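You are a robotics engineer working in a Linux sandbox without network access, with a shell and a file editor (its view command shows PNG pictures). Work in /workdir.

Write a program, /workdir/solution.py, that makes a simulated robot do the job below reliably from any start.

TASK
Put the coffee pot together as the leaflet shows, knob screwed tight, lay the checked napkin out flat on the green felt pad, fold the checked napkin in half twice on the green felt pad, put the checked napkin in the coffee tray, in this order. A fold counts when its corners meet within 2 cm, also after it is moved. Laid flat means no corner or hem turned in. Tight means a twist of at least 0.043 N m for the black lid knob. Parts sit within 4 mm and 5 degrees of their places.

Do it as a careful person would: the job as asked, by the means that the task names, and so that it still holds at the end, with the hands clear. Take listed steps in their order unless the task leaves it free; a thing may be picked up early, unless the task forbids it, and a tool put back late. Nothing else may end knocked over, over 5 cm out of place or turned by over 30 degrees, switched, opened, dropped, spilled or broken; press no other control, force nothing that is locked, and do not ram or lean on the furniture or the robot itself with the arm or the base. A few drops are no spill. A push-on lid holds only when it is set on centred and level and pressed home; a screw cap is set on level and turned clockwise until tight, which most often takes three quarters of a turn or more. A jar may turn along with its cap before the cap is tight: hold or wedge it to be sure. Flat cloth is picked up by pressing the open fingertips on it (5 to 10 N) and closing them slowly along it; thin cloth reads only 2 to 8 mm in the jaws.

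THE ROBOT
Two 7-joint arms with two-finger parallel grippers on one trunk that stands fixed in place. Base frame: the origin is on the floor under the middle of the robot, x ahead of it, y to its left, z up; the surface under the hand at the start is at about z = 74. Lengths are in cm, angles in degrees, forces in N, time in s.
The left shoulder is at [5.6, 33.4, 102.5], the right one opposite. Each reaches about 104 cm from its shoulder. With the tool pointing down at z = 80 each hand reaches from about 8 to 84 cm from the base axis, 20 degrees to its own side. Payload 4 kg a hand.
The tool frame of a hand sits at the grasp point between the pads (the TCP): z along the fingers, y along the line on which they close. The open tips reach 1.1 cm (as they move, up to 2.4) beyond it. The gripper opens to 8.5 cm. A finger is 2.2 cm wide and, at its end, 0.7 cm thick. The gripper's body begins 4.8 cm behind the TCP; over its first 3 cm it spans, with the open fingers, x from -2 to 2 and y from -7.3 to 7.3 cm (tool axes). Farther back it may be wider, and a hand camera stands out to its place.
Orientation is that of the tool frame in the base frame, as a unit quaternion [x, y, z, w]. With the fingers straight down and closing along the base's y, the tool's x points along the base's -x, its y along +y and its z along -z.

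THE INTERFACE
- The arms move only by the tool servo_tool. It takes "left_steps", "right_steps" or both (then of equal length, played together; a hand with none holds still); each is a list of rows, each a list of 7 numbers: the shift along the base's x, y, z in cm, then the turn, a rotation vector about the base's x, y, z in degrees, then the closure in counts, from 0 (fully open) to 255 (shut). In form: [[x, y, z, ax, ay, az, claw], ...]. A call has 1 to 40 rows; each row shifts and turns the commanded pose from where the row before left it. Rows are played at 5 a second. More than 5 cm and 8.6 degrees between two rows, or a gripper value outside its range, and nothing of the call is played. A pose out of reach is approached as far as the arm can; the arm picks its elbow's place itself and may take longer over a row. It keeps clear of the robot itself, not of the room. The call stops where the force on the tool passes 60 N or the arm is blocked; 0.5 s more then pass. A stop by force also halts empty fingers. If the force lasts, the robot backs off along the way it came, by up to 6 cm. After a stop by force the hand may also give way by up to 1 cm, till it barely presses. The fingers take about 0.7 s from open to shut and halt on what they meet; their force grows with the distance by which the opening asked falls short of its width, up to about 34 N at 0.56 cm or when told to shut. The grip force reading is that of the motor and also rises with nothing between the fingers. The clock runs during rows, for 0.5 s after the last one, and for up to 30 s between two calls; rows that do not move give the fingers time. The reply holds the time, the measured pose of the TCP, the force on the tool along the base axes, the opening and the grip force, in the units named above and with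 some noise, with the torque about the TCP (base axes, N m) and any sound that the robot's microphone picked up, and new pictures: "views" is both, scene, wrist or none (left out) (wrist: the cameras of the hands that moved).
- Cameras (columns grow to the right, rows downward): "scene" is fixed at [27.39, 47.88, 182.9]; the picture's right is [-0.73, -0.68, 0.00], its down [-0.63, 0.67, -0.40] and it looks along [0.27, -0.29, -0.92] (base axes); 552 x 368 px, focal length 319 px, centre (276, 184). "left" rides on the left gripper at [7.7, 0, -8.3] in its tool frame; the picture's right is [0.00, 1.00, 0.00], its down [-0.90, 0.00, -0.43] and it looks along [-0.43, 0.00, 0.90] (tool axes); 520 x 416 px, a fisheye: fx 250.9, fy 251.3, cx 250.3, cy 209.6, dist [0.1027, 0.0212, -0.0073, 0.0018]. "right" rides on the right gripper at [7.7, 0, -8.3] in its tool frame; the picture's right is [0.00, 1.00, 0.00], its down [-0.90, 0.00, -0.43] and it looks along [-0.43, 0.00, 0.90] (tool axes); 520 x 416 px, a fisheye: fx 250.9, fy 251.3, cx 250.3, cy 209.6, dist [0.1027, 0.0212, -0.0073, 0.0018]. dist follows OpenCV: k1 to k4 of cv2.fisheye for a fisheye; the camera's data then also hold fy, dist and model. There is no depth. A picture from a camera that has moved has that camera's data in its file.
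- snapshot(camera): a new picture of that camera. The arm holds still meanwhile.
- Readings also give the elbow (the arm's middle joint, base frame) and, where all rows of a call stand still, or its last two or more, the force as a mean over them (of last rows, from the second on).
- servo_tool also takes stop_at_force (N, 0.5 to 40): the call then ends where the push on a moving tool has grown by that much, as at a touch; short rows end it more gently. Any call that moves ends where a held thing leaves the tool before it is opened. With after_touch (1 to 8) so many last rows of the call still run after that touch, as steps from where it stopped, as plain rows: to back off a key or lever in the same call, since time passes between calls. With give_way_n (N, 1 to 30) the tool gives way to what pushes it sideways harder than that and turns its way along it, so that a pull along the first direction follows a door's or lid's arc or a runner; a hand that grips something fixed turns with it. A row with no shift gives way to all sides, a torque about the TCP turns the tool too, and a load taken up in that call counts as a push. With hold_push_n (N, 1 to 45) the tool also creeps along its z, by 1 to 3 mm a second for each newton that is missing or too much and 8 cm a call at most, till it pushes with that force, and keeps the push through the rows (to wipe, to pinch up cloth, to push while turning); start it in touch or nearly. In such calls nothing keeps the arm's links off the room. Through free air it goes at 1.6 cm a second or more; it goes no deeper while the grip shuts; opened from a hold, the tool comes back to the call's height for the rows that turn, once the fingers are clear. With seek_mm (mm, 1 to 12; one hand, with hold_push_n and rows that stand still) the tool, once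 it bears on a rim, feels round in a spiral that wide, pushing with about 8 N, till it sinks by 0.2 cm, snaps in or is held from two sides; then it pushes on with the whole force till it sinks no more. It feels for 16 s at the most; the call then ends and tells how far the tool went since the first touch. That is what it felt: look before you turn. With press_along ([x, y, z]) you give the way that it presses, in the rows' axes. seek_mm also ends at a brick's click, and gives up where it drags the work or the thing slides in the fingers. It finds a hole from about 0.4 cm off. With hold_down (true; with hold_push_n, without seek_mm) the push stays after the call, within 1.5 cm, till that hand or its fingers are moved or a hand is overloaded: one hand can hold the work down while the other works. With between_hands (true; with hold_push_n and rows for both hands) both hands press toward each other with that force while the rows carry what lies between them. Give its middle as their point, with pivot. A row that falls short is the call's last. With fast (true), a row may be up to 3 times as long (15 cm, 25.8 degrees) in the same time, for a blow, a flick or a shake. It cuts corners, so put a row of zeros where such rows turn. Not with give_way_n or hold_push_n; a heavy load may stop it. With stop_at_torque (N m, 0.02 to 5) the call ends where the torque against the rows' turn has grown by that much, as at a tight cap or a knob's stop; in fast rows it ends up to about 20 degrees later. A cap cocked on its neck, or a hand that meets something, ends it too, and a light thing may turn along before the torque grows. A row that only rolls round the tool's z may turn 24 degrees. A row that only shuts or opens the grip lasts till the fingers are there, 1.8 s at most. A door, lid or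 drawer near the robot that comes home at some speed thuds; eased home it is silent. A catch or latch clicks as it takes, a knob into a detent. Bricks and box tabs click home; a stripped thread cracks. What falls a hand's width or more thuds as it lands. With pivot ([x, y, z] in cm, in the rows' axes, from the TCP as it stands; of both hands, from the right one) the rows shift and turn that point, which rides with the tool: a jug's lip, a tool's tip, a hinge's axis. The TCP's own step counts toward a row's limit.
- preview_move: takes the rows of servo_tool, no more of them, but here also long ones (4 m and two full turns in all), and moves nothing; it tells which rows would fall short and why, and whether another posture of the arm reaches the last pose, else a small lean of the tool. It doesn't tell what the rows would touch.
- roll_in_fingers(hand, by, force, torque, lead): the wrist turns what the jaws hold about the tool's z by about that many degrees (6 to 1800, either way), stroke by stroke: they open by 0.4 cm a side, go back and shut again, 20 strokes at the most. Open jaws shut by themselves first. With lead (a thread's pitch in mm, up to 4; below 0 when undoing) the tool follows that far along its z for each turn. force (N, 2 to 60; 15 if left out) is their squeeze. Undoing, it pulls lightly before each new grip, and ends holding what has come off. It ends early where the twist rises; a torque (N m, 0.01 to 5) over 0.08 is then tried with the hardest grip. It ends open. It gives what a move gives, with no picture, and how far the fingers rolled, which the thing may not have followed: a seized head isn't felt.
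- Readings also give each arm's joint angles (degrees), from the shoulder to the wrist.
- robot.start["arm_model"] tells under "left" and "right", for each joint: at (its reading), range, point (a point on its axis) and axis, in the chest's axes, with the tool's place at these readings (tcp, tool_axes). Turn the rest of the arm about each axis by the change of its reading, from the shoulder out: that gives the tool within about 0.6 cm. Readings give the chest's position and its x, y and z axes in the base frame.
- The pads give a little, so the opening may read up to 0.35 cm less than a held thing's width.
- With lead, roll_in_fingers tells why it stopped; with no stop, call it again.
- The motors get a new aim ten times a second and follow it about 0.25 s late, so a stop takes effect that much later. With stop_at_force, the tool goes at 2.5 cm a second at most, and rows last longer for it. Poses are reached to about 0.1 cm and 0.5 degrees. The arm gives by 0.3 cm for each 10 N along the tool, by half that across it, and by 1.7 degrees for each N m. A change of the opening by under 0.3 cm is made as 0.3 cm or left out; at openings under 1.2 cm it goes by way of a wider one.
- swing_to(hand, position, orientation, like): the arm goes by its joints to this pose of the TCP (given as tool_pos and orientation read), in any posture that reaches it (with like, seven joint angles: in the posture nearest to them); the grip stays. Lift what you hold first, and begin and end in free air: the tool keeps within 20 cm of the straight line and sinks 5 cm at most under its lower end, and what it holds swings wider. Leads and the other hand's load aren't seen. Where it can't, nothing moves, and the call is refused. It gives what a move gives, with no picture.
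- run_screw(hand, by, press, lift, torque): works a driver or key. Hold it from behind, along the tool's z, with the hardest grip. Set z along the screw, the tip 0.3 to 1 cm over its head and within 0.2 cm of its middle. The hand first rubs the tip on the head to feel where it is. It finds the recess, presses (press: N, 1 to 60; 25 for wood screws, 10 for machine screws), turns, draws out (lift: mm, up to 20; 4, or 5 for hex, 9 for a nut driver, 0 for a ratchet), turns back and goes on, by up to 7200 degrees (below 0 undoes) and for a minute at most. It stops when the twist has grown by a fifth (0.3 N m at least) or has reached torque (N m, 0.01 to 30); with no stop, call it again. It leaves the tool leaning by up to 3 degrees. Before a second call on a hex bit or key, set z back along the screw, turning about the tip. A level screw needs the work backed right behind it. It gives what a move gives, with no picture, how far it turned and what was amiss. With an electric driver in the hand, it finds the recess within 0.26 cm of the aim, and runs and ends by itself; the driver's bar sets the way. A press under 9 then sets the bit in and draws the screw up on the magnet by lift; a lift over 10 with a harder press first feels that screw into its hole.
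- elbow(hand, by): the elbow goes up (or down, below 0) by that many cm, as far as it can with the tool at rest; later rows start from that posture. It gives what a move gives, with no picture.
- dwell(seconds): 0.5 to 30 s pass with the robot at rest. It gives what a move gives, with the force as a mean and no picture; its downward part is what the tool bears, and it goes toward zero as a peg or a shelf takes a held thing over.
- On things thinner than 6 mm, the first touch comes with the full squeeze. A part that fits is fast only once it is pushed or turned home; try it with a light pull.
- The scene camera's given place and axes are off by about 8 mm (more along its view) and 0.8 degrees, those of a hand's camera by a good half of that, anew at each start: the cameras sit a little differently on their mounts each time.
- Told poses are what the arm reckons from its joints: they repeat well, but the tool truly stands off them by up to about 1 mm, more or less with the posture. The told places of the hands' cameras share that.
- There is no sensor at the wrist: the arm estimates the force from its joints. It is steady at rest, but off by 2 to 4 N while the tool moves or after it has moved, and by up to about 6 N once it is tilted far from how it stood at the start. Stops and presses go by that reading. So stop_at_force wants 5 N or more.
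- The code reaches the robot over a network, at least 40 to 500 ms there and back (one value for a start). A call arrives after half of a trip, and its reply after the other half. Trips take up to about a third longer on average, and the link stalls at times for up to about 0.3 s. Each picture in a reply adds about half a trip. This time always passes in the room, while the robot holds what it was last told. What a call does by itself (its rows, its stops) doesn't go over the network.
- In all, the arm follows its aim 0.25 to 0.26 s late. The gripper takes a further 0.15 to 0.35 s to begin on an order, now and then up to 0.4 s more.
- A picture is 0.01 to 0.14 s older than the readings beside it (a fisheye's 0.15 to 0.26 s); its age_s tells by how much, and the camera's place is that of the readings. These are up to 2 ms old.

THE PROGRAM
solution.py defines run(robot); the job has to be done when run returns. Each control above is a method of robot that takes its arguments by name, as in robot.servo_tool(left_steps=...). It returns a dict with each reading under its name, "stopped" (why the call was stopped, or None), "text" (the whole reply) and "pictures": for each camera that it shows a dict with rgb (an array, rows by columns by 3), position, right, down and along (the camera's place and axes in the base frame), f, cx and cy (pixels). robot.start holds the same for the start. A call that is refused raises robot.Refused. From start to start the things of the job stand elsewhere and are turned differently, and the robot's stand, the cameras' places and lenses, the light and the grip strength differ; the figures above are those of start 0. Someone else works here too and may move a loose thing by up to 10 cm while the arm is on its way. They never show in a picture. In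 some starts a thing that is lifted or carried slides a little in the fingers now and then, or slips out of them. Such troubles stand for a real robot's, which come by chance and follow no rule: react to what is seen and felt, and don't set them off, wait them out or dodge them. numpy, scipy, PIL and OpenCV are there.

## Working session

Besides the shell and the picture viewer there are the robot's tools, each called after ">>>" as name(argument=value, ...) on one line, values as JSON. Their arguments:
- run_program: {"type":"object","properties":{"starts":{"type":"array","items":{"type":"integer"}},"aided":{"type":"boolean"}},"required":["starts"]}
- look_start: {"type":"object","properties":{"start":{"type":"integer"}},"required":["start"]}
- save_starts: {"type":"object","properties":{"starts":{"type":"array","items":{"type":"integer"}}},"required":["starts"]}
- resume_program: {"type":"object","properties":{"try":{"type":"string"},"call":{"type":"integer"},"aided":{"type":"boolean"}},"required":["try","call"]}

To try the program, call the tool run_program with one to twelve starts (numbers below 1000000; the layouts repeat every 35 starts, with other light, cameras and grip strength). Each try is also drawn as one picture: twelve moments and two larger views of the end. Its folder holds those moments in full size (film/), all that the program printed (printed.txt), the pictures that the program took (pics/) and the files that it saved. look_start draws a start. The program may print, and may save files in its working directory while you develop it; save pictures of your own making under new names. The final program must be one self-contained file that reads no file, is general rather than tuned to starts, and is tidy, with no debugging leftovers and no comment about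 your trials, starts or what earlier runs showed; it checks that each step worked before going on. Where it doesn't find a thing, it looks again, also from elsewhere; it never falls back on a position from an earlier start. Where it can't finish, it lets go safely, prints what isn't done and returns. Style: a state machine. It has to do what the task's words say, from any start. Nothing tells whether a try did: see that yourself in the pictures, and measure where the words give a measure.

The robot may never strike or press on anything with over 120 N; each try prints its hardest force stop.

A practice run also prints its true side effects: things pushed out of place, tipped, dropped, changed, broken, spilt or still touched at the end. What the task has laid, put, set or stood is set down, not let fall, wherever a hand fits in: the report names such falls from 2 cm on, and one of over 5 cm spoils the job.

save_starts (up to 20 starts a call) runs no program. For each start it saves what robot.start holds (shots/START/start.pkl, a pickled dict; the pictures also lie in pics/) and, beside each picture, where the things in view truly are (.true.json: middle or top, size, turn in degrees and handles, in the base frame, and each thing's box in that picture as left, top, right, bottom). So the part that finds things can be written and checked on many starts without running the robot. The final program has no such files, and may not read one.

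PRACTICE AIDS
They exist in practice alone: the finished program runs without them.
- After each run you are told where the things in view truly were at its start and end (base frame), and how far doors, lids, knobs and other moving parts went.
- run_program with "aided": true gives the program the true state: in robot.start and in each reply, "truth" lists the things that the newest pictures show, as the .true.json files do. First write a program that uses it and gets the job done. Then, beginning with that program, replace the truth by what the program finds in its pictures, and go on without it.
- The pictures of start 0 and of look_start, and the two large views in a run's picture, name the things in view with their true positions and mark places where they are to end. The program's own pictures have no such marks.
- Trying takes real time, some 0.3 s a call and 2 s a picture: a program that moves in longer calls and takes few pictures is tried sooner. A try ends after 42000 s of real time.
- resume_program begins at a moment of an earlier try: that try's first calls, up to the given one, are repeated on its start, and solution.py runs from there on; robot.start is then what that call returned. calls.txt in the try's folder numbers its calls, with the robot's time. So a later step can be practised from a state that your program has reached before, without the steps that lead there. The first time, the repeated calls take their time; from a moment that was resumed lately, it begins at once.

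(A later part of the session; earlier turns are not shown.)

```bash
cd /workdir; cat src/o_fold.py; cat src/y_run.py src/z_dev.py dev/x_cloth.py dev/x1.py dev/res.sh dev/mk.sh
```

```text
OVERHANG = 2.4  # of the end that is to be gripped, beyond the table's edge
JAWS_OUT = 1.9  # from that edge to the middle of the jaws
BITE = 1.5  # from the cloth's side to the fingertips


def side_goal(arm, tips, lean, flip, gap=SHUT, toe=0.0):
    """The goal with the fingertips there, pointing inward from the arm's own side; flip rolls the jaws away from the robot."""
    axes = turn(UP * arm.side * toe) @ attitude(arm.side * flip, (0, -arm.side * lean))
    return Goal(tips - tip_length(gap) * axes[:, 2], axes, gap)


class Folding(ClothWork):
    """Halves the napkin twice.

    Each time its near end is slid just over the table's edge, where the jaws can take both corners by their faces,
    and is then turned over onto the far end.
    """

    duty = "folding the napkin twice"
    patience = 16

    def __init__(self, rig):
        super().__init__(rig)
        self.expected = self.pad.centre
        self.folds = 0
        self.piece = None
        self.spare = {}

    @property
    def ready(self):
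        """Where the piece has to lie to be gripped."""
        return self.piece._replace(centre=self.pad.place([TABLE_EDGE - OVERHANG + SIDE / 2, (-2.6, -7)[self.folds]]), yaw=self.pad.yaw)

    def at_edge(self, *stations):
        """Paths for both hands through the stations (out from the table's edge, in from the cloth's side, height, gap)."""
        sides = (self.piece.corners[[3, 0]] - self.pad.centre) @ self.pad.axes[1]
        return {arm: [side_goal(arm, at(self.pad.place([TABLE_EDGE - out, side - arm.side * inside]), TABLE + height), 55, 0, gap, 4)
                      for out, inside, height, gap in stations] for arm, side in zip(self.rig.arms, sides)}

    def over_piece(self, *stations, inside=BITE + 0.1, gap=SHUT):
        """Paths for both hands through the stations (back from the piece's far end, height, flip)."""
        def goal(arm, back, height, flip):
            tips = at(self.piece.place(self.piece.size / 2 * [1, arm.side] - [back + self.spare[arm], arm.side * inside]), PAD_TOP + height)
            options = []
            for lean, short in sorted(itertools.product(range(45, -15, -5), range(0, 60, 10)), key=lambda way: way[1] - way[0]):
                wide = side_goal(arm, tips + [0, arm.side * (inside + 0.5), 0], lean, flip - short)
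                options.append((min(self.ease(arm, wide), 90 + arm.side * arm.posture(wide)[6]), lean, flip - short))
                if options[-1][0] > 0.2:
                    break
            return side_goal(arm, tips, *max(options)[1:], gap)

        return {arm: [goal(arm, *station) for station in stations] for arm in self.rig.arms}

    # The states.

    def begin(self):
        return self.assess

    def assess(self):
        shape = self.look_at_cloth(self.expected).quadrangle()
        report("FOLD%d" % self.folds, shape)
        self.expected = shape.centre
        overhangs = (shape.middles[3] - self.pad.centre) @ self.pad.axes[0] < TABLE_EDGE + 2.5 and self.folds < 2
        size = np.array([SIDE if overhangs and shape.hems[0] > 22 else shape.hems[::2].mean(), shape.hems[1::2].mean()])
        wanted = SIDE / np.array([(1, 1), (2, 1), (2, 2)][self.folds])
        if np.abs(np.sort(size) - wanted).max() > 1.3 or shape.waviness > 2:
            raise Spoilt("the napkin does not lie as it should after %d folds" % self.folds)
        yaw = float(wrap(bearing(shape.middles[1] - shape.middles[3])))
        self.piece = Rectangle(shape.middles[1] - size[0] / 2 * heading(yaw), yaw, size)
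        if self.folds == 2:
            return None
        if size[0] < 22:
            return self.turn_lengthwise
        astray = np.abs((self.piece.corners - self.ready.corners) @ self.pad.axes.T).max(0)
        note("astray", astray, self.piece)
        return self.slide_to_edge if astray[0] > 0.45 or astray[1] > 1.2 else self.grip_end

    def turn_lengthwise(self):
        middle = self.pad.place([-1, -2])
        self.shove([[*self.piece.centre, self.piece.yaw + 90], [*middle, 80], [*middle, -4]], {self.rig.right: [0, 0]}, 8.4)
        self.expected = middle
        return self.assess

    def slide_to_edge(self):
        poses = [[*piece.centre, piece.yaw] for piece in (self.piece, self.ready)]
        if self.folds:
            self.shove(poses, {self.rig.right: [-5, 0]}, 8.4)
        else:
            self.shove(poses, {arm: [-8, 10 * arm.side] for arm in self.rig.arms})
        self.expected = self.ready.centre
        return self.assess

    def grip_end(self):
        """The lower fingers come up under the drooping corners, stroking them outward."""
        rig = self.rig
        for arm, (goal,) in self.at_edge((-2, -6, 24, 7)).items():
            rig.swing(arm, goal)
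        rig.go(self.at_edge((0, 0.5, 6, 7)))
        rig.go(self.at_edge((2.1, 0.5, 4, 7), (2.1, 0.5, 0, 7), (JAWS_OUT, 4.4, -1.3, 7)), step=1.2, rest=1)
        both(rig, "in")
        rig.go(self.at_edge((JAWS_OUT, BITE + 0.45, 0.4, 1.5)), step=0.3, rest=2)
        rig.go(self.at_edge((JAWS_OUT, BITE + 0.1, 0.1, SHUT)), rest=4)
        both(rig, "shut")
        self.check_hold(rig.arms)
        ends = (self.piece.corners[[3, 0]] - self.pad.centre) @ self.pad.axes[0]
        self.spare = dict(zip(rig.arms, TABLE_EDGE - JAWS_OUT - ends))
        return self.turn_over

    def turn_over(self):
        """Lifting draws the far end nearer; from the top of the arc the cameras see where it has come to rest."""
        rig = self.rig
        self.piece = self.piece._replace(centre=self.piece.place([-9.5, 0]))
        self.bear(self.over_piece((20, 5, 25), (19, 17, 70), (15, 14, 92), (10.5, 11, 115)), step=1.5, rest=2)
        self.piece = far_end({arm.side: rig.picture(arm) for arm in rig.arms}, self.piece) or self.piece
        note("TRIAL top", self.piece.corners[1:3], NAP())
        self.expected = self.piece.place([SIDE / 4, 0])
        self.bear(self.over_piece((6, 7, 145), (2.3, 3.5, 172), (0, 1.1, 179)), step=1.0, rest=1)
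        both(rig, "down")
        out = [self.over_piece((0, height, 179), inside=inside, gap=1.6) for inside, height in [(BITE + 0.1, 1.4)] * 3 + [(-1, 1.4), (-1, 5)]]
        rig.move({arm: [step[arm][0] for step in out] for arm in rig.arms}, step=0.8)
        both(rig, "out")
        rig.move(self.over_piece((12, 22, 100), inside=-4, gap=1.6))
        for arm in rig.arms:
            rig.swing(arm, self.rest_goal(arm))
        self.folds += 1
        return self.assess


class Stowing(ClothWork):
    """Tows the folded napkin by the corner where its folds meet: over the table, over the rim and into the tray."""

    duty = "putting the napkin in the tray"

    def __init__(self, rig):
        super().__init__(rig)
        self.arm = rig.right

    def tow_path(self, goal, outward, final):
        """Goals from this one, with the held corner pointing outward, to the tray's corner at the bearing final."""
        tray, start = self.room.tray, (goal.pos + tip_length(goal.gap) * goal.axes[:, 2])[:2]
        end = tray.centre + 8.8 * heading(final)
        yaw, lean = yaw_and_lean(goal.axes)
        last_lean = yaw_and_lean(self.holding_goal(self.arm, at(end, TRAY_FLOOR + 0.6), yaw + final - outward).axes)[1]
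        controls = np.array([start, start + 8 * heading(outward), tray.centre - 25 * heading(final), end])
        tail, path = start - 9 * heading(outward), []
        for share in np.linspace(0, 1, 17)[1:]:
            place = np.array([1, 3, 3, 1]) * share ** np.arange(4) * (1 - share) ** np.arange(3, -1, -1) @ controls
            tail = place - 9 * unit(place - tail)
            axes = attitude(yaw + bearing(place - tail) - outward, lean + share * (last_lean - lean))
            path.append(fingertips_at(at(place, TABLE + np.interp(tray.beyond(place), [6, 14], [5.5, 3])), axes, SHUT))
        return path + [fingertips_at(at(end, TRAY_FLOOR + 0.6), axes, SHUT)]

    # The states.

    def begin(self):
        return self.tow

    def tow(self):
        arm = self.arm
        self.sight_tray(self.room.tray.centre)
        shape = self.look_at_cloth(self.pad.place([0, -6]), 28).quadrangle()
        outward, tray = shape.yaw - 45, self.room.tray
        final = wrap(tray.yaw + 45 + 42, 90) - 42
        nip = Nip(shape.corners[1] - 3 * heading(outward), outward + 90, 3.6, rotation=final - outward, tilts=(0, 12, 24))
        plan = self.plan_pinch({arm: nip}, lambda arm, goal: self.tow_path(goal, outward, final))
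        if not plan:
            raise Trouble("the tray is out of reach")
        note("PLAN", final, plan.merit, [np.r_[yaw_and_lean(g.axes)].round() for g in (plan.pinches[arm], plan.paths[arm][-1])])
        self.pinch(plan.pinches, 2)
        self.bear({arm: plan.paths[arm][:-1]}, step=1.5)
        shot(self.rig, arm, "towed")
        self.rig.look(self.rig.left, viewpoint(at(tray.centre, TABLE), 60, -60, 42 * heading(-60)))
        self.bear({arm: plan.paths[arm][-1:]}, step=1)
        self.release([arm])
        return self.check

    def check(self):
        self.raise_hand(self.arm, 8)
        self.park(self.rig.left)
        self.sight_tray(self.room.tray.centre)
        c = NAP(); note("TRAY", norm(c[:, None] - c).max(), c)


def run(robot):
    rig = Rig(robot)
    for machine in (Bearings(rig), Assembly(rig)):
        if not machine.run():
            print("Not done:", machine.duty)
            return


# ---- development only
import pickle as _pk, time as _tm, traceback as _tb
_LOG=[]; _F=open('log.txt','w'); _T0=_tm.time(); TRUTH={}; _CLK=[0]
def note(*a):
    s=' '.join(np.array2string(x,precision=2,suppress_small=True,max_line_width=300).replace('\n','') if isinstance(x,np.ndarray) else f'{x:.2f}' if isinstance(x,float) else str(x) for x in a)
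    _F.write(f'[{_CLK[0]:.0f}|{_tm.time()-_T0:.0f}] '+s+'\n'); _F.flush()
class _Spy:
    def __init__(s,r):
        s._r=r; s.Refused=r.Refused; s.start=dict(r.start); s.n=0
        if 'left_tool_pos' not in s.start: s.start.update(r.dwell(seconds=.5)); s.n=1
        if 'arm_model' not in s.start: s.start['arm_model']=_MODEL
        s._truth(s.start)
    def _truth(s,r):
        t=r.get('truth')
        if isinstance(t,dict): t=t.get('things')
        for a in t or []: TRUTH[a['name']]=a
    def __getattr__(s,k):
        f=getattr(s._r,k)
        def g(**kw):
            r=f(**kw); s.n+=1; s._truth(r)
            if k!='snapshot' and 'clock' in r:
                _CLK[0]=r['clock']
                hs=[h for h in('left','right') if h+'_steps' in kw or kw.get('hand')==h] or ['left','right']
                note(f'   #{s.n}',k,{a:b for a,b in kw.items() if 'steps' not in a and a not in('orientation','like','position','hand')} or '',*[f"|{h[0]} {r[h+'_tool_pos']} F{r[h+'_contact_force']} T{r[h+'_torque'][2]} g{r[h+'_finger_gap']} q{np.round(r[h+'_joint angles']).astype(int).tolist()} E{r[h+'_elbow'][1]:.0f}" for h in hs],('STOP '+r['stopped'][:90]) if r['stopped'] else '',
                  ' / '.join(l for l in r['text'].split('\n') if not l.startswith(('left','right','clock','chest','truth')))[:400])
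            return r
        return g
_pic=Rig.picture
def _picture(s,arm):
    v=_pic(s,arm); import sys
    f=sys._getframe(1); tag=[]
    while f and len(tag)<4: tag.append(f.f_code.co_name); f=f.f_back
    d=dict(v.__dict__); d['tool']=tuple(v.tool); d.pop('free'); d['rgb']=cv2.imencode('.png',v.rgb)[1]
    _LOG.append(dict(view=d,arm=arm.name,mount=arm.mount.copy(),tag=getattr(s,'tag',None) or '<'.join(tag),truth=dict(TRUTH),call=s.robot.n)); note(f'   #{s.robot.n} pic',len(_LOG)-1,arm.name,_LOG[-1]['tag'])
    return v
Rig.picture=_picture
_NAMES={'pot':'blue enamel pot','filter chamber':'filter chamber','tamper':'coffee tamper','water sieve':'water sieve','lid':'enamel lid','knob':'black lid knob'}
def err(part,centre,arm=None):
    t=TRUTH.get(_NAMES[part.name]); return None if t is None else np.r_[(centre-t['centre'])@(np.eye(3) if arm is None else arm.axes),t['tilt']]
def _wrap(cls):
    import functools
    r=cls.run
    class C(Counter):
        def __setitem__(s,k,v): note('STATE',k,v); Counter.__setitem__(s,k,v)
    def run(s): s.visits=C(); return r(s)
    cls.run=run
_wrap(Machine)
_print=print
def print(*a): note('PRINT',*a); _print(' '.join(map(str,a))[:110] if 'Error' not in str(a) else a[0])
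_run=run
def run(robot):
    try: _run(_Spy(robot))
    except Exception: note(_tb.format_exc()); print(_tb.format_exc()[-600:])
    finally: _pk.dump(_LOG,open('log.pkl','wb')); note('end'); _F.flush()
_MODEL={'left': {'point': [[6.0, 33.0, -12.84], [5.62, 33.38, 0.0], [13.08, 41.57, 17.9], [20.69, 48.84, 36.13], [36.96, 36.12, 33.21], [45.36, 29.88, 31.55], [45.38, 29.89, 14.81]], 'tcp': [45.4, 29.91, 0.6]}, 'right': {'point': [[6.0, -33.0, -12.84], [6.3, -33.45, 0.0], [11.54, -30.74, 20.2], [15.99, -27.03, 40.44], [29.9, -12.36, 35.34], [37.18, -5.12, 32.73], [37.25, -5.12, 15.98]], 'tcp': [37.31, -5.14, 1.78]}}
def keep(rig): note('KEEP',repr(dict(pad=[np.array(a).tolist() for a in rig.room.pad],tray=[np.array(a).tolist() for a in rig.room.tray],mounts=[a.mount.tolist() for a in rig.arms],posts={k:[(np.array(p[0]).tolist(),float(p[1]),float(p[2])) for p in v] for k,v in rig.room.posts.items()})))
def report(what,shape):
    c=np.array(TRUTH.get('checked napkin',{}).get('own_corners',np.zeros((4,3)))); d=np.sort(norm(c[:,None]-c)[np.triu_indices(4,1)])
    note(what,'gaps',d[:2] if what=='FOLD1' else d[-1],'hems',shape.hems,'miss',shape.missing,shape.waviness,c)
def NAP(): return np.array(TRUTH.get('checked napkin',{}).get('own_corners',np.zeros((4,3))))
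def shot(rig,arm,what):
    rig.tag='trial'; rig.picture(arm); rig.tag=None; c=NAP(); note('TRIAL',what,[a.gap for a in rig.arms],c)
def both(rig,what):
    if PICS:
        rig.tag='trial'
        for a in rig.arms: rig.picture(a)
    rig.tag=None; note('TRIAL',what,[a.gap for a in rig.arms],NAP())
PICS=1


def fake_pot(rig):
    t=TRUTH['blue enamel pot']; c=np.array(t['centre'][:2])
    rig.room.posts['pot']=[(c,5.5,86.),(c,4.6,94),(c,1.5,97)]+[(c+o*heading(t['yaw']),1.5,86.) for o in(-8.7,-6.5,6.5,8.7)]
def run(robot):
    rig=Rig(robot); Bearings(rig).run(); fake_pot(rig); keep(rig)
    Spreading.patience=12; Folding.patience=Stowing.patience=2
    for m in (Spreading,Folding,Stowing):
        ok=m(rig).run(); print(m.__name__,ok)
        if not ok: break


def run(robot):
    rig=restored(robot); rig.room.pad=rig.room.pad._replace(yaw=0.)
    for a,m in zip(rig.arms,[[0.063, -0.494, -0.183, 0.21, 0.183, -0.516], [0.104, 0.372, 0.087, 0.047, 0.209, 0.297]]): a.mount=np.array(m)
    keep(rig); print(Folding(rig).run())
#!/bin/bash
# res.sh RUN file... : dev build for resume_program from RUN
r=$1; shift
{ echo; echo -n "KEPT="; grep -h KEEP /workdir/runs/$r/log.txt | tail -1 | sed 's/.*KEEP //'; cat <<'P'
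def restored(robot):
    rig=Rig(robot); K=KEPT
    rig.room.pad,rig.room.tray=(Rectangle(np.array(K[k][0]),K[k][1],np.array(K[k][2])) for k in('pad','tray'))
    for a,m in zip(rig.arms,K['mounts']): a.mount=np.array(m)
    rig.room.posts={k:[(np.array(p[0]),p[1],p[2]) for p in v] for k,v in K['posts'].items()}
    keep(rig); return rig
P
} > /tmp/kept.py; /workdir/dev/mk.sh /tmp/kept.py "$@"
#!/bin/bash
# usage: mk.sh [experiment files]  -> dev build of solution.py
cd /workdir; cat $(ls src/[a-y]_*.py) "$@" src/z_dev.py > solution.py; cat $(ls src/[a-y]_*.py) > dev/lib.py; python3 -m py_compile solution.py && wc -l solution.py
```

```bash
cd /workdir; cat src/a_geom.py src/b_view.py src/c_arm.py
```

```text
"""Puts the coffee pot together, then spreads, folds and stows the checked napkin.

Lengths are in cm, angles in degrees, forces in N, all in the robot's base frame.
The file runs from the ground up: geometry, cameras, arms, perception, and last the
state machine that does the job.
"""
import contextlib
import itertools
from collections import Counter, namedtuple

import cv2
import numpy as np
from scipy import ndimage
from scipy.optimize import least_squares
from scipy.spatial.transform import Rotation

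TABLE = 74.0
PAD_TOP = TABLE + 0.4
TABLE_EDGE = -22.0  # from the middle of the pad
UP = np.array([0.0, 0.0, 1.0])


# ---------------------------------------------------------------- geometry

def norm(v):
    return np.linalg.norm(v, axis=-1)


def unit(v):
    v = np.asarray(v, float)
    return v / (norm(v)[..., None] + 1e-12)


def heading(angle):
    """Unit vector(s) in the plane."""
    return np.stack([np.cos(np.radians(angle)), np.sin(np.radians(angle))], -1)


def bearing(v):
    v = np.asarray(v, float)
    return np.degrees(np.arctan2(v[..., 1], v[..., 0]))


def wrap(angle, period=360.0):
    return (angle + period / 2) % period - period / 2


def at(xy, z):
    """The point(s) over xy at height z."""
    xy = np.asarray(xy, float)[..., :2]
    return np.concatenate([xy, np.broadcast_to(z, xy.shape[:-1])[..., None]], -1)


def turn(rotvec):
    return Rotation.from_rotvec(rotvec, degrees=True).as_matrix()


def rotvec_of(matrix):
    return Rotation.from_matrix(matrix).as_rotvec(degrees=True)


def attitude(yaw, lean=(0.0, 0.0)):
    """Tool axes with the camera toward yaw and the fingers swung from straight down by lean."""
    return turn([lean[1], -lean[0], 0.0]) @ turn(UP * yaw) @ np.diag([1.0, -1.0, -1.0])


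def yaw_and_lean(axes):
    """Inverse of attitude."""
    lean = unit(axes[:2, 2]) * np.degrees(np.arccos(np.clip(-axes[2, 2], -1, 1)))
    return float(bearing(turn([-lean[1], lean[0], 0.0]) @ axes[:, 0])), lean


# ---------------------------------------------------------------- the hand and its camera

OPEN, SHUT = 8.53, 0.0
CAMERA_AT = np.array([7.7, 0.0, -8.3])

Goal = namedtuple("Goal", "pos axes gap", defaults=(None, None, None))


def tip_length(gap):
    """How far the fingertips reach beyond the TCP: they swing on links of 5.7 cm."""
    return 2.4 - 5.715 + np.sqrt(5.715 ** 2 - (gap / 2 - 0.62) ** 2)


def box_points(xs, ys, zs, count=3):
    return np.array(list(itertools.product(*(np.linspace(*span, count) for span in (xs, ys, zs)))))


def gripper_solids(gap, count=3):
    """Convex pieces of the gripper as points in the tool frame: body, fingertips, fingers and links."""
    half, tip = gap / 2, tip_length(gap)
    solids = [box_points((-3.2, 3.2), (-4.0, 4.0), (-12.0, -7.0), count)]
    for side in ([1, 1, 1], [1, -1, 1]):
        knuckle = box_points((-1.5, 1.5), (half, half + 3.0), (tip - 5.8, tip - 4.2), count)
        solids += [side * box_points((-1.1, 1.1), (half, half + 0.8), (tip - 4.0, tip), count),
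                   side * np.r_[box_points((-1.1, 1.1), (half, half + 1.4), (tip - 2.5, tip - 1.5), count), knuckle],
                   side * np.r_[box_points((-2.0, 2.0), (0.6, 6.8), (-9.5, -8.0), count), knuckle]]
    return solids


class View:
    """A picture from a hand's fisheye camera, with the correction of that camera's mount."""

    def __init__(self, picture, arm):
        self.rgb = np.ascontiguousarray(picture["rgb"], np.uint8)
        self.focal = np.array([picture["f"], picture["fy"]])
        self.middle = np.array([picture["cx"], picture["cy"]]) - 0.5
        self.lens = np.r_[np.array(picture["dist"])[::-1], 1.0]
        u, _, v = np.linalg.svd(np.c_[picture["right"], picture["down"], picture["along"]])
        self.told = np.array(picture["position"], float), u @ v
        self.tool = Goal(arm.pos, arm.axes, arm.gap)
        self.remount(arm.mount)
        self.mask_hand(4 if arm.mount.any() else 20)

    def remount(self, mount):
        """mount: shift (cm) and turn (degrees) of the camera from its told place, in its own axes."""
        origin, axes = self.told
        self.origin, self.axes = origin + axes @ mount[:3], axes @ turn(mount[3:])

    def mask_hand(self, margin):
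        """Marks the pixels that show the room and not the camera's own gripper."""
        self.free = np.zeros(self.rgb.shape[:2], np.uint8)
        cv2.circle(self.free, tuple(map(int, self.middle)), int(1.17 * self.focal[0]), 1, -1)
        for solid in gripper_solids(self.tool.gap, 4):
            hull = cv2.convexHull(self.project(self.tool.pos + solid @ self.tool.axes.T).astype(np.int32))
            cv2.fillConvexPoly(self.free, hull, 0)
            cv2.polylines(self.free, [hull], True, 0, 2 * margin)

    def project(self, points):
        local = (np.asarray(points, float) - self.origin) @ self.axes
        off_axis = norm(local[..., :2]) + 1e-9
        angle = np.minimum(np.arctan2(off_axis, local[..., 2]), 1.5)
        radius = angle * np.polyval(self.lens, angle ** 2)
        return local[..., :2] * (radius / off_axis)[..., None] * self.focal + self.middle

    def rays(self, pixels):
        flat = (np.asarray(pixels, float) - self.middle) / self.focal
        angles = np.linspace(0, 1.5, 1500)
        angle = np.interp(norm(flat), angles * np.polyval(self.lens, angles ** 2), angles)
        return np.concatenate([unit(flat) * np.sin(angle)[..., None], np.cos(angle)[..., None]], -1) @ self.axes.T

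    def on_plane(self, pixels, z):
        rays = self.rays(pixels)
        return self.origin + rays * ((z - self.origin[2]) / rays[..., 2])[..., None]

    def colours(self, points):
        """The colours at a two-dimensional array of points, and which of them are in sight."""
        pixels = self.project(points).astype(np.float32)
        rgb = cv2.remap(self.rgb.astype(np.float32), pixels, None, cv2.INTER_LINEAR, borderMode=cv2.BORDER_REPLICATE)
        return rgb, cv2.remap(self.free, pixels, None, cv2.INTER_NEAREST) > 0


class Chart:
    """A square raster over the table: rows run along x, columns along y."""

    def __init__(self, centre, half, cell):
        self.cell = cell
        self.corner = np.asarray(centre, float)[:2] - half
        self.xy = self.place(np.moveaxis(np.indices((int(2 * half / cell) + 1,) * 2), 0, -1))

    def place(self, index):
        return self.corner + np.asarray(index) * self.cell

    def read(self, layer, xy):
        """A layer's values at the given places; zero beyond the chart."""
        index = (np.asarray(xy)[..., :2] - self.corner) / self.cell
        values = ndimage.map_coordinates(np.asarray(layer, np.float32), index.reshape(-1, 2).T, order=1)
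        return values.reshape(index.shape[:-1])

    def blur(self, layer, sigma):
        return cv2.GaussianBlur(np.asarray(layer, np.float32), (0, 0), sigma / self.cell)

    def depth(self, mask):
        """How far inside the mask each cell lies."""
        return self.cell * cv2.distanceTransform(mask.astype(np.uint8), cv2.DIST_L2, 5)

    def peak(self, layer):
        index = np.unravel_index(np.argmax(layer), layer.shape)
        return self.place(index), float(layer[index])


def lightness(rgb):
    return np.log(rgb.mean(-1) + 15)


def blueness(rgb):
    return (rgb[..., 2] - rgb[..., 0]) / (rgb[..., 2] + rgb[..., 0] + 30)


def greenness(rgb):
    return (rgb[..., 1] - np.maximum(rgb[..., 0], rgb[..., 2] * 0.9)) / (rgb[..., 1] + 20)


def redness(rgb):
    return (rgb[..., 0] + rgb[..., 2] - 2 * rgb[..., 1]) / (rgb.sum(-1) + 45)


def yellowness(rgb):
    return (rgb[..., 1] - rgb[..., 2]) / (rgb[..., 1] + rgb[..., 2] + 30)


def largest(mask):
    labels, count = ndimage.label(mask)
    return labels == 1 + np.argmax(np.bincount(labels.ravel(), minlength=2)[1:]) if count else mask


def falling_edges(view, points, outward, reach, feature, least):
    """Pixels where the feature drops most along short lines through the points, and which lines have one."""
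    offsets = np.linspace(-reach, reach, 41)
    rgb, seen = view.colours(points[:, None] + offsets[:, None] * outward[:, None])
    pixel = norm(points.mean(0) - view.origin) / view.focal[0]
    sigma = max(0.8 * pixel / (offsets[1] - offsets[0]), 0.7)
    drop = -2.5 * sigma * ndimage.gaussian_filter1d(feature(rgb), sigma, axis=1, order=1, mode="nearest")
    best = np.argmax(drop[:, 1:-1], 1) + 1
    before, top, after = (drop[np.arange(len(best)), best + k] for k in (-1, 0, 1))
    fine = best + np.clip(0.5 * (after - before) / np.maximum(2 * top - before - after, 1e-9), -1, 1)
    found = seen.all(1) & (top > least) & (top >= before) & (top >= after)
    return view.project(points + np.interp(fine, range(41), offsets)[:, None] * outward), found


# ---------------------------------------------------------------- arms

WRIST_AND_CAMERA = np.concatenate([box_points((5.0, 10.3), (-2.5, 2.5), (-13.0, -7.0)),
                                   box_points((4.0, 8.0), (-4.5, 4.5), (-22.0, -15.0))]
                                  + [at(4.6 * heading(np.arange(0, 360, 45)), z) for z in range(-35, -10, 4)])


class Trouble(Exception):
    """A step did not go as planned."""


class Spoilt(Exception):
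    """The napkin is in disorder, and has to be laid out anew."""


def counts(gap):
    return float(np.clip(255 * (1 - gap / OPEN), 0, 255))


class Arm:
    """One arm's latest readings, and what it can reach."""

    def __init__(self, name, start):
        self.name = name
        self.side = 1 if name == "left" else -1
        model = start["arm_model"][name]
        joints = np.array(model["point"], float)
        self.shoulder = np.array(start["chest position"]) + at(joints[0], joints[1][2])
        self.upper, self.fore = norm(joints[3] - joints[1]), norm(joints[5] - joints[3])
        self.hand = norm(np.array(model["tcp"]) - joints[5])
        self.mount = np.zeros(6)
        self.read(start)
        self.asked_gap = self.gap if start[name + "_grip_force"] < 5 else SHUT

    def read(self, reply):
        self.pos = np.array(reply[self.name + "_tool_pos"], float)
        self.axes = Rotation.from_quat(reply[self.name + "_orientation"]).as_matrix()
        self.force = np.array(reply[self.name + "_contact_force"], float)
        self.torque = np.array(reply[self.name + "_torque"], float)
        self.gap = reply[self.name + "_finger_gap"]
        self.joints = np.array(reply[self.name + "_joint angles"], float)

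    @property
    def goal(self):
        return Goal(self.pos, self.axes, self.asked_gap)

    def outward(self, point):
        return unit(np.asarray(point)[:2] - self.shoulder[:2])

    def unwound(self, yaw, pos, lean=(0.0, 0.0)):
        """The same yaw, within the half turn that the wrist has on either side."""
        axes = attitude(0.0, lean)
        elbow, wrist = self.forearm(Goal(at(pos, pos[2] if len(pos) > 2 else TABLE), axes))
        middle = -bearing((wrist - elbow) @ axes)
        return middle + wrap(yaw - middle)

    def forearm(self, goal):
        """Where elbow and wrist are at the goal, with the elbow up."""
        wrist = goal.pos - self.hand * goal.axes[:, 2]
        span = wrist - self.shoulder
        along = (norm(span) ** 2 + self.upper ** 2 - self.fore ** 2) / (2 * norm(span))
        lift = np.cross(unit(span), unit(np.cross(UP, span)))
        return self.shoulder + along * unit(span) + np.sqrt(max(self.upper ** 2 - along ** 2, 0)) * lift, wrist

    def posture(self, goal):
        """The joint angles at the goal, with the elbow up."""
        elbow, wrist = self.forearm(goal)
        upper, fore, tool = unit(elbow - self.shoulder), unit(wrist - elbow), goal.axes[:, 2]
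        out = at(self.outward(wrist), 0)
        left = np.cross(UP, out)
        pitches = [bearing([link[2], link @ out]) % 360 for link in (upper, fore)]
        return [bearing(out), wrap(pitches[0]), 0, wrap(pitches[1] - pitches[0]), -bearing([tool @ np.cross(left, fore), tool @ left]),
                np.degrees(np.arccos(tool @ fore)), bearing(fore @ goal.axes)]

    def slack(self, goal):
        """Margin to the arm's nearest limit; 3 degrees count as 1 cm."""
        elbow, wrist = self.forearm(goal)
        span = wrist - self.shoulder
        forearm = unit(wrist - elbow) @ goal.axes
        bend, roll = np.degrees(np.arccos(np.clip(forearm[2], -1, 1))), abs(bearing(forearm))
        return min(self.upper + self.fore - 0.5 - norm(span), norm(span) - 25, norm(span[:2]) - 18,
                   (113 - bend) / 3, (bend - 12) / 3, (165 - roll) / 3)

    def outline(self, goal, load=None):
        """Points on forearm and hand at the goal, and on the load, which is given in the tool frame."""
        local = np.concatenate(gripper_solids(goal.gap) + [WRIST_AND_CAMERA] + ([] if load is None else [load]))
        forearm = np.linspace(*self.forearm(goal), 7)[:, None] + 4.5 * np.r_[np.eye(3), -np.eye(3)]
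        return np.r_[goal.pos + local @ goal.axes.T, forearm.reshape(-1, 3)]

    def within_reach(self, goal):
        """The goal, drawn in toward the shoulder if the arm is too short for it."""
        span = goal.pos - self.hand * goal.axes[:, 2] - self.shoulder
        level = np.sqrt(max((self.upper + self.fore - 1.0) ** 2 - span[2] ** 2, 0))
        return goal._replace(pos=goal.pos - at(unit(span[:2]), 0) * max(norm(span[:2]) - level, 0))


def goals_between(arm, start, goal, count):
    """Even steps from one full goal to another, turning the way that the wrist allows."""
    ends = []
    for end in (start, goal):
        yaw, lean = yaw_and_lean(end.axes)
        ends.append(np.r_[end.pos, arm.unwound(yaw, end.pos, lean), lean, end.gap])
    return [Goal(step[:3], attitude(step[3], step[4:6]), step[6]) for step in np.linspace(*ends, count + 1)]


def rows_between(arm, start, goal, count):
    return [[*map(float, then.pos - now.pos), *map(float, rotvec_of(then.axes @ now.axes.T)), counts(then.gap)]
            for now, then in itertools.pairwise(goals_between(arm, start, goal, count))]


class Room:
    """What the hands must keep clear of: upright cylinders, the leaflet behind the pad and the tray's walls."""

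    def __init__(self):
        self.pad = self.tray = None
        self.posts = {}

    def ground(self, xy):
        return PAD_TOP if self.pad.beyond(xy) < 0 else TABLE

    def clearance(self, points, ignore=()):
        least = 10.0
        for name, posts in self.posts.items():
            for xy, radius, top in () if name in ignore else posts:
                aside, above = norm(points[:, :2] - xy[:2]) - radius, points[:, 2] - top
                least = min(least, np.maximum(aside, above).min())
        if self.pad is not None:
            x, y, z = (points - at(self.pad.centre, TABLE)).T
            least = min(least, np.max([25 + 0.35 * z - x, np.abs(y - 18) - 30, z - 27], 0).min())
        if self.tray is not None and "tray" not in ignore:
            least = min(least, np.maximum(np.abs(self.tray.beyond(points) + 0.3) - 0.3, points[:, 2] - TRAY_RIM).min())
        return least


class Rig:
    """The robot's controls, in terms of goals in the base frame."""

    def __init__(self, robot):
        self.robot = robot
        self.room = Room()
        self.left, self.right = self.arms = Arm("left", robot.start), Arm("right", robot.start)

    def other(self, arm):
        return self.right if arm is self.left else self.left

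    def call(self, control, **arguments):
        reply = getattr(self.robot, control)(**arguments)
        for arm in self.arms:
            arm.read(reply)
        return reply

    def play(self, rows, **options):
        """Plays {arm: rows}; returns why the robot stopped early, or None."""
        for first in range(0, len(next(iter(rows.values()))), 40):
            batch = {arm: own[first:first + 40] for arm, own in rows.items()}
            reply = self.call("servo_tool", **{arm.name + "_steps": own for arm, own in batch.items()}, **options)
            for arm, own in batch.items():
                arm.asked_gap = OPEN * (1 - own[-1][6] / 255)
            if reply["stopped"]:
                return reply["stopped"]
        return None

    def move(self, paths, step=4.5, rest=0, **options):
        """Leads each arm of {arm: goals} through its goals, in step; what a goal leaves out stays."""
        now = {arm: arm.goal for arm in paths}
        rows = {arm: [] for arm in paths}
        for goals in zip(*paths.values()):
            then = {arm: Goal(*(old if new is None else new for old, new in zip(now[arm], goal)))
                    for arm, goal in zip(paths, goals)}
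            trial = np.concatenate([rows_between(arm, now[arm], then[arm], 4) for arm in paths])
            count = int(4 * max(norm(trial[:, :3]).max() / step, norm(trial[:, 3:6]).max() / 8.0)) + 1
            for arm in paths:
                rows[arm] += rows_between(arm, now[arm], then[arm], count)
            now = then
        for arm in paths:
            rows[arm] += [[0.0] * 6 + [counts(now[arm].gap)]] * rest
        stopped = self.play(rows, **options)
        if not stopped and any(norm(arm.pos - now[arm].pos) > 1.0 for arm in paths):
            return "the move fell short"
        return stopped

    def go(self, paths, **options):
        """A move that has to arrive."""
        stopped = self.move(paths, **options)
        if stopped:
            raise Trouble(stopped)

    def settle(self, arm, goal, step=1.0):
        """Ends exactly at the goal: after a push, the first move is off by what the arm gave."""
        for _ in range(3):
            self.move({arm: [goal]}, step=step, rest=1)
            if norm(arm.pos - goal.pos) < 0.12:
                break

    def route(self, arm, goal, load=None, ignore=()):
        """Goals that lead up, across and down to the goal, as low as what stands between allows."""
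        def margin(here):
            return min(self.room.clearance(arm.outline(here, load), ignore), arm.slack(here) + 2, 2.0)

        def worst(start, end):
            return min(map(margin, goals_between(arm, start, end, 5 + int(norm(end.pos - start.pos) / 3))))

        start = arm.goal
        if margin(goal) > 0.3 and arm.slack(goal) > -0.6:
            for height in min(start.pos[2], goal.pos[2]) + np.arange(0, 40, 3.0):
                first, second = (arm.within_reach(end._replace(pos=at(end.pos, max(end.pos[2], height))))
                                 for end in (start, goal))
                if (worst(first, second) > max(min(margin(start), margin(goal)) - 0.3, 0.3)
                        and worst(start, first) > min(margin(start) - 0.3, 0.5) and worst(second, goal) > 0.3):
                    return [first, second, goal]
        raise Trouble("no clear way for the %s hand" % arm.name)

    def travel(self, arm, goal, load=None, ignore=(), step=4.5):
        self.go({arm: self.route(arm, goal, load, ignore)}, step=step, rest=2)

    def look(self, arm, goal):
        self.travel(arm, arm.within_reach(goal))
        return self.picture(arm)

    def grip(self, arm, gap):
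        return self.play({arm: [[0.0] * 6 + [counts(gap)]]})

    def swing(self, arm, goal):
        """Goes by the joints to the goal, with the elbow up."""
        self.call("swing_to", hand=arm.name, position=[float(c) for c in goal.pos],
                  orientation=[float(c) for c in Rotation.from_matrix(goal.axes).as_quat()],
                  like=[float(angle) for angle in arm.posture(goal)])

    def picture(self, arm):
        return View(self.robot.snapshot(camera=arm.name)["pictures"][arm.name], arm)


def viewpoint(target, distance, yaw=0.0, lean=None):
    """A goal that shows the target in the middle of the part of the picture that the fingers leave free."""
    axes = attitude(yaw, 14 * heading(yaw) if lean is None else lean)
    sight = np.array([-np.sin(np.radians(14)), 0.0, np.cos(np.radians(14))])
    return Goal(target - axes @ (CAMERA_AT + distance * sight), axes, OPEN)
```

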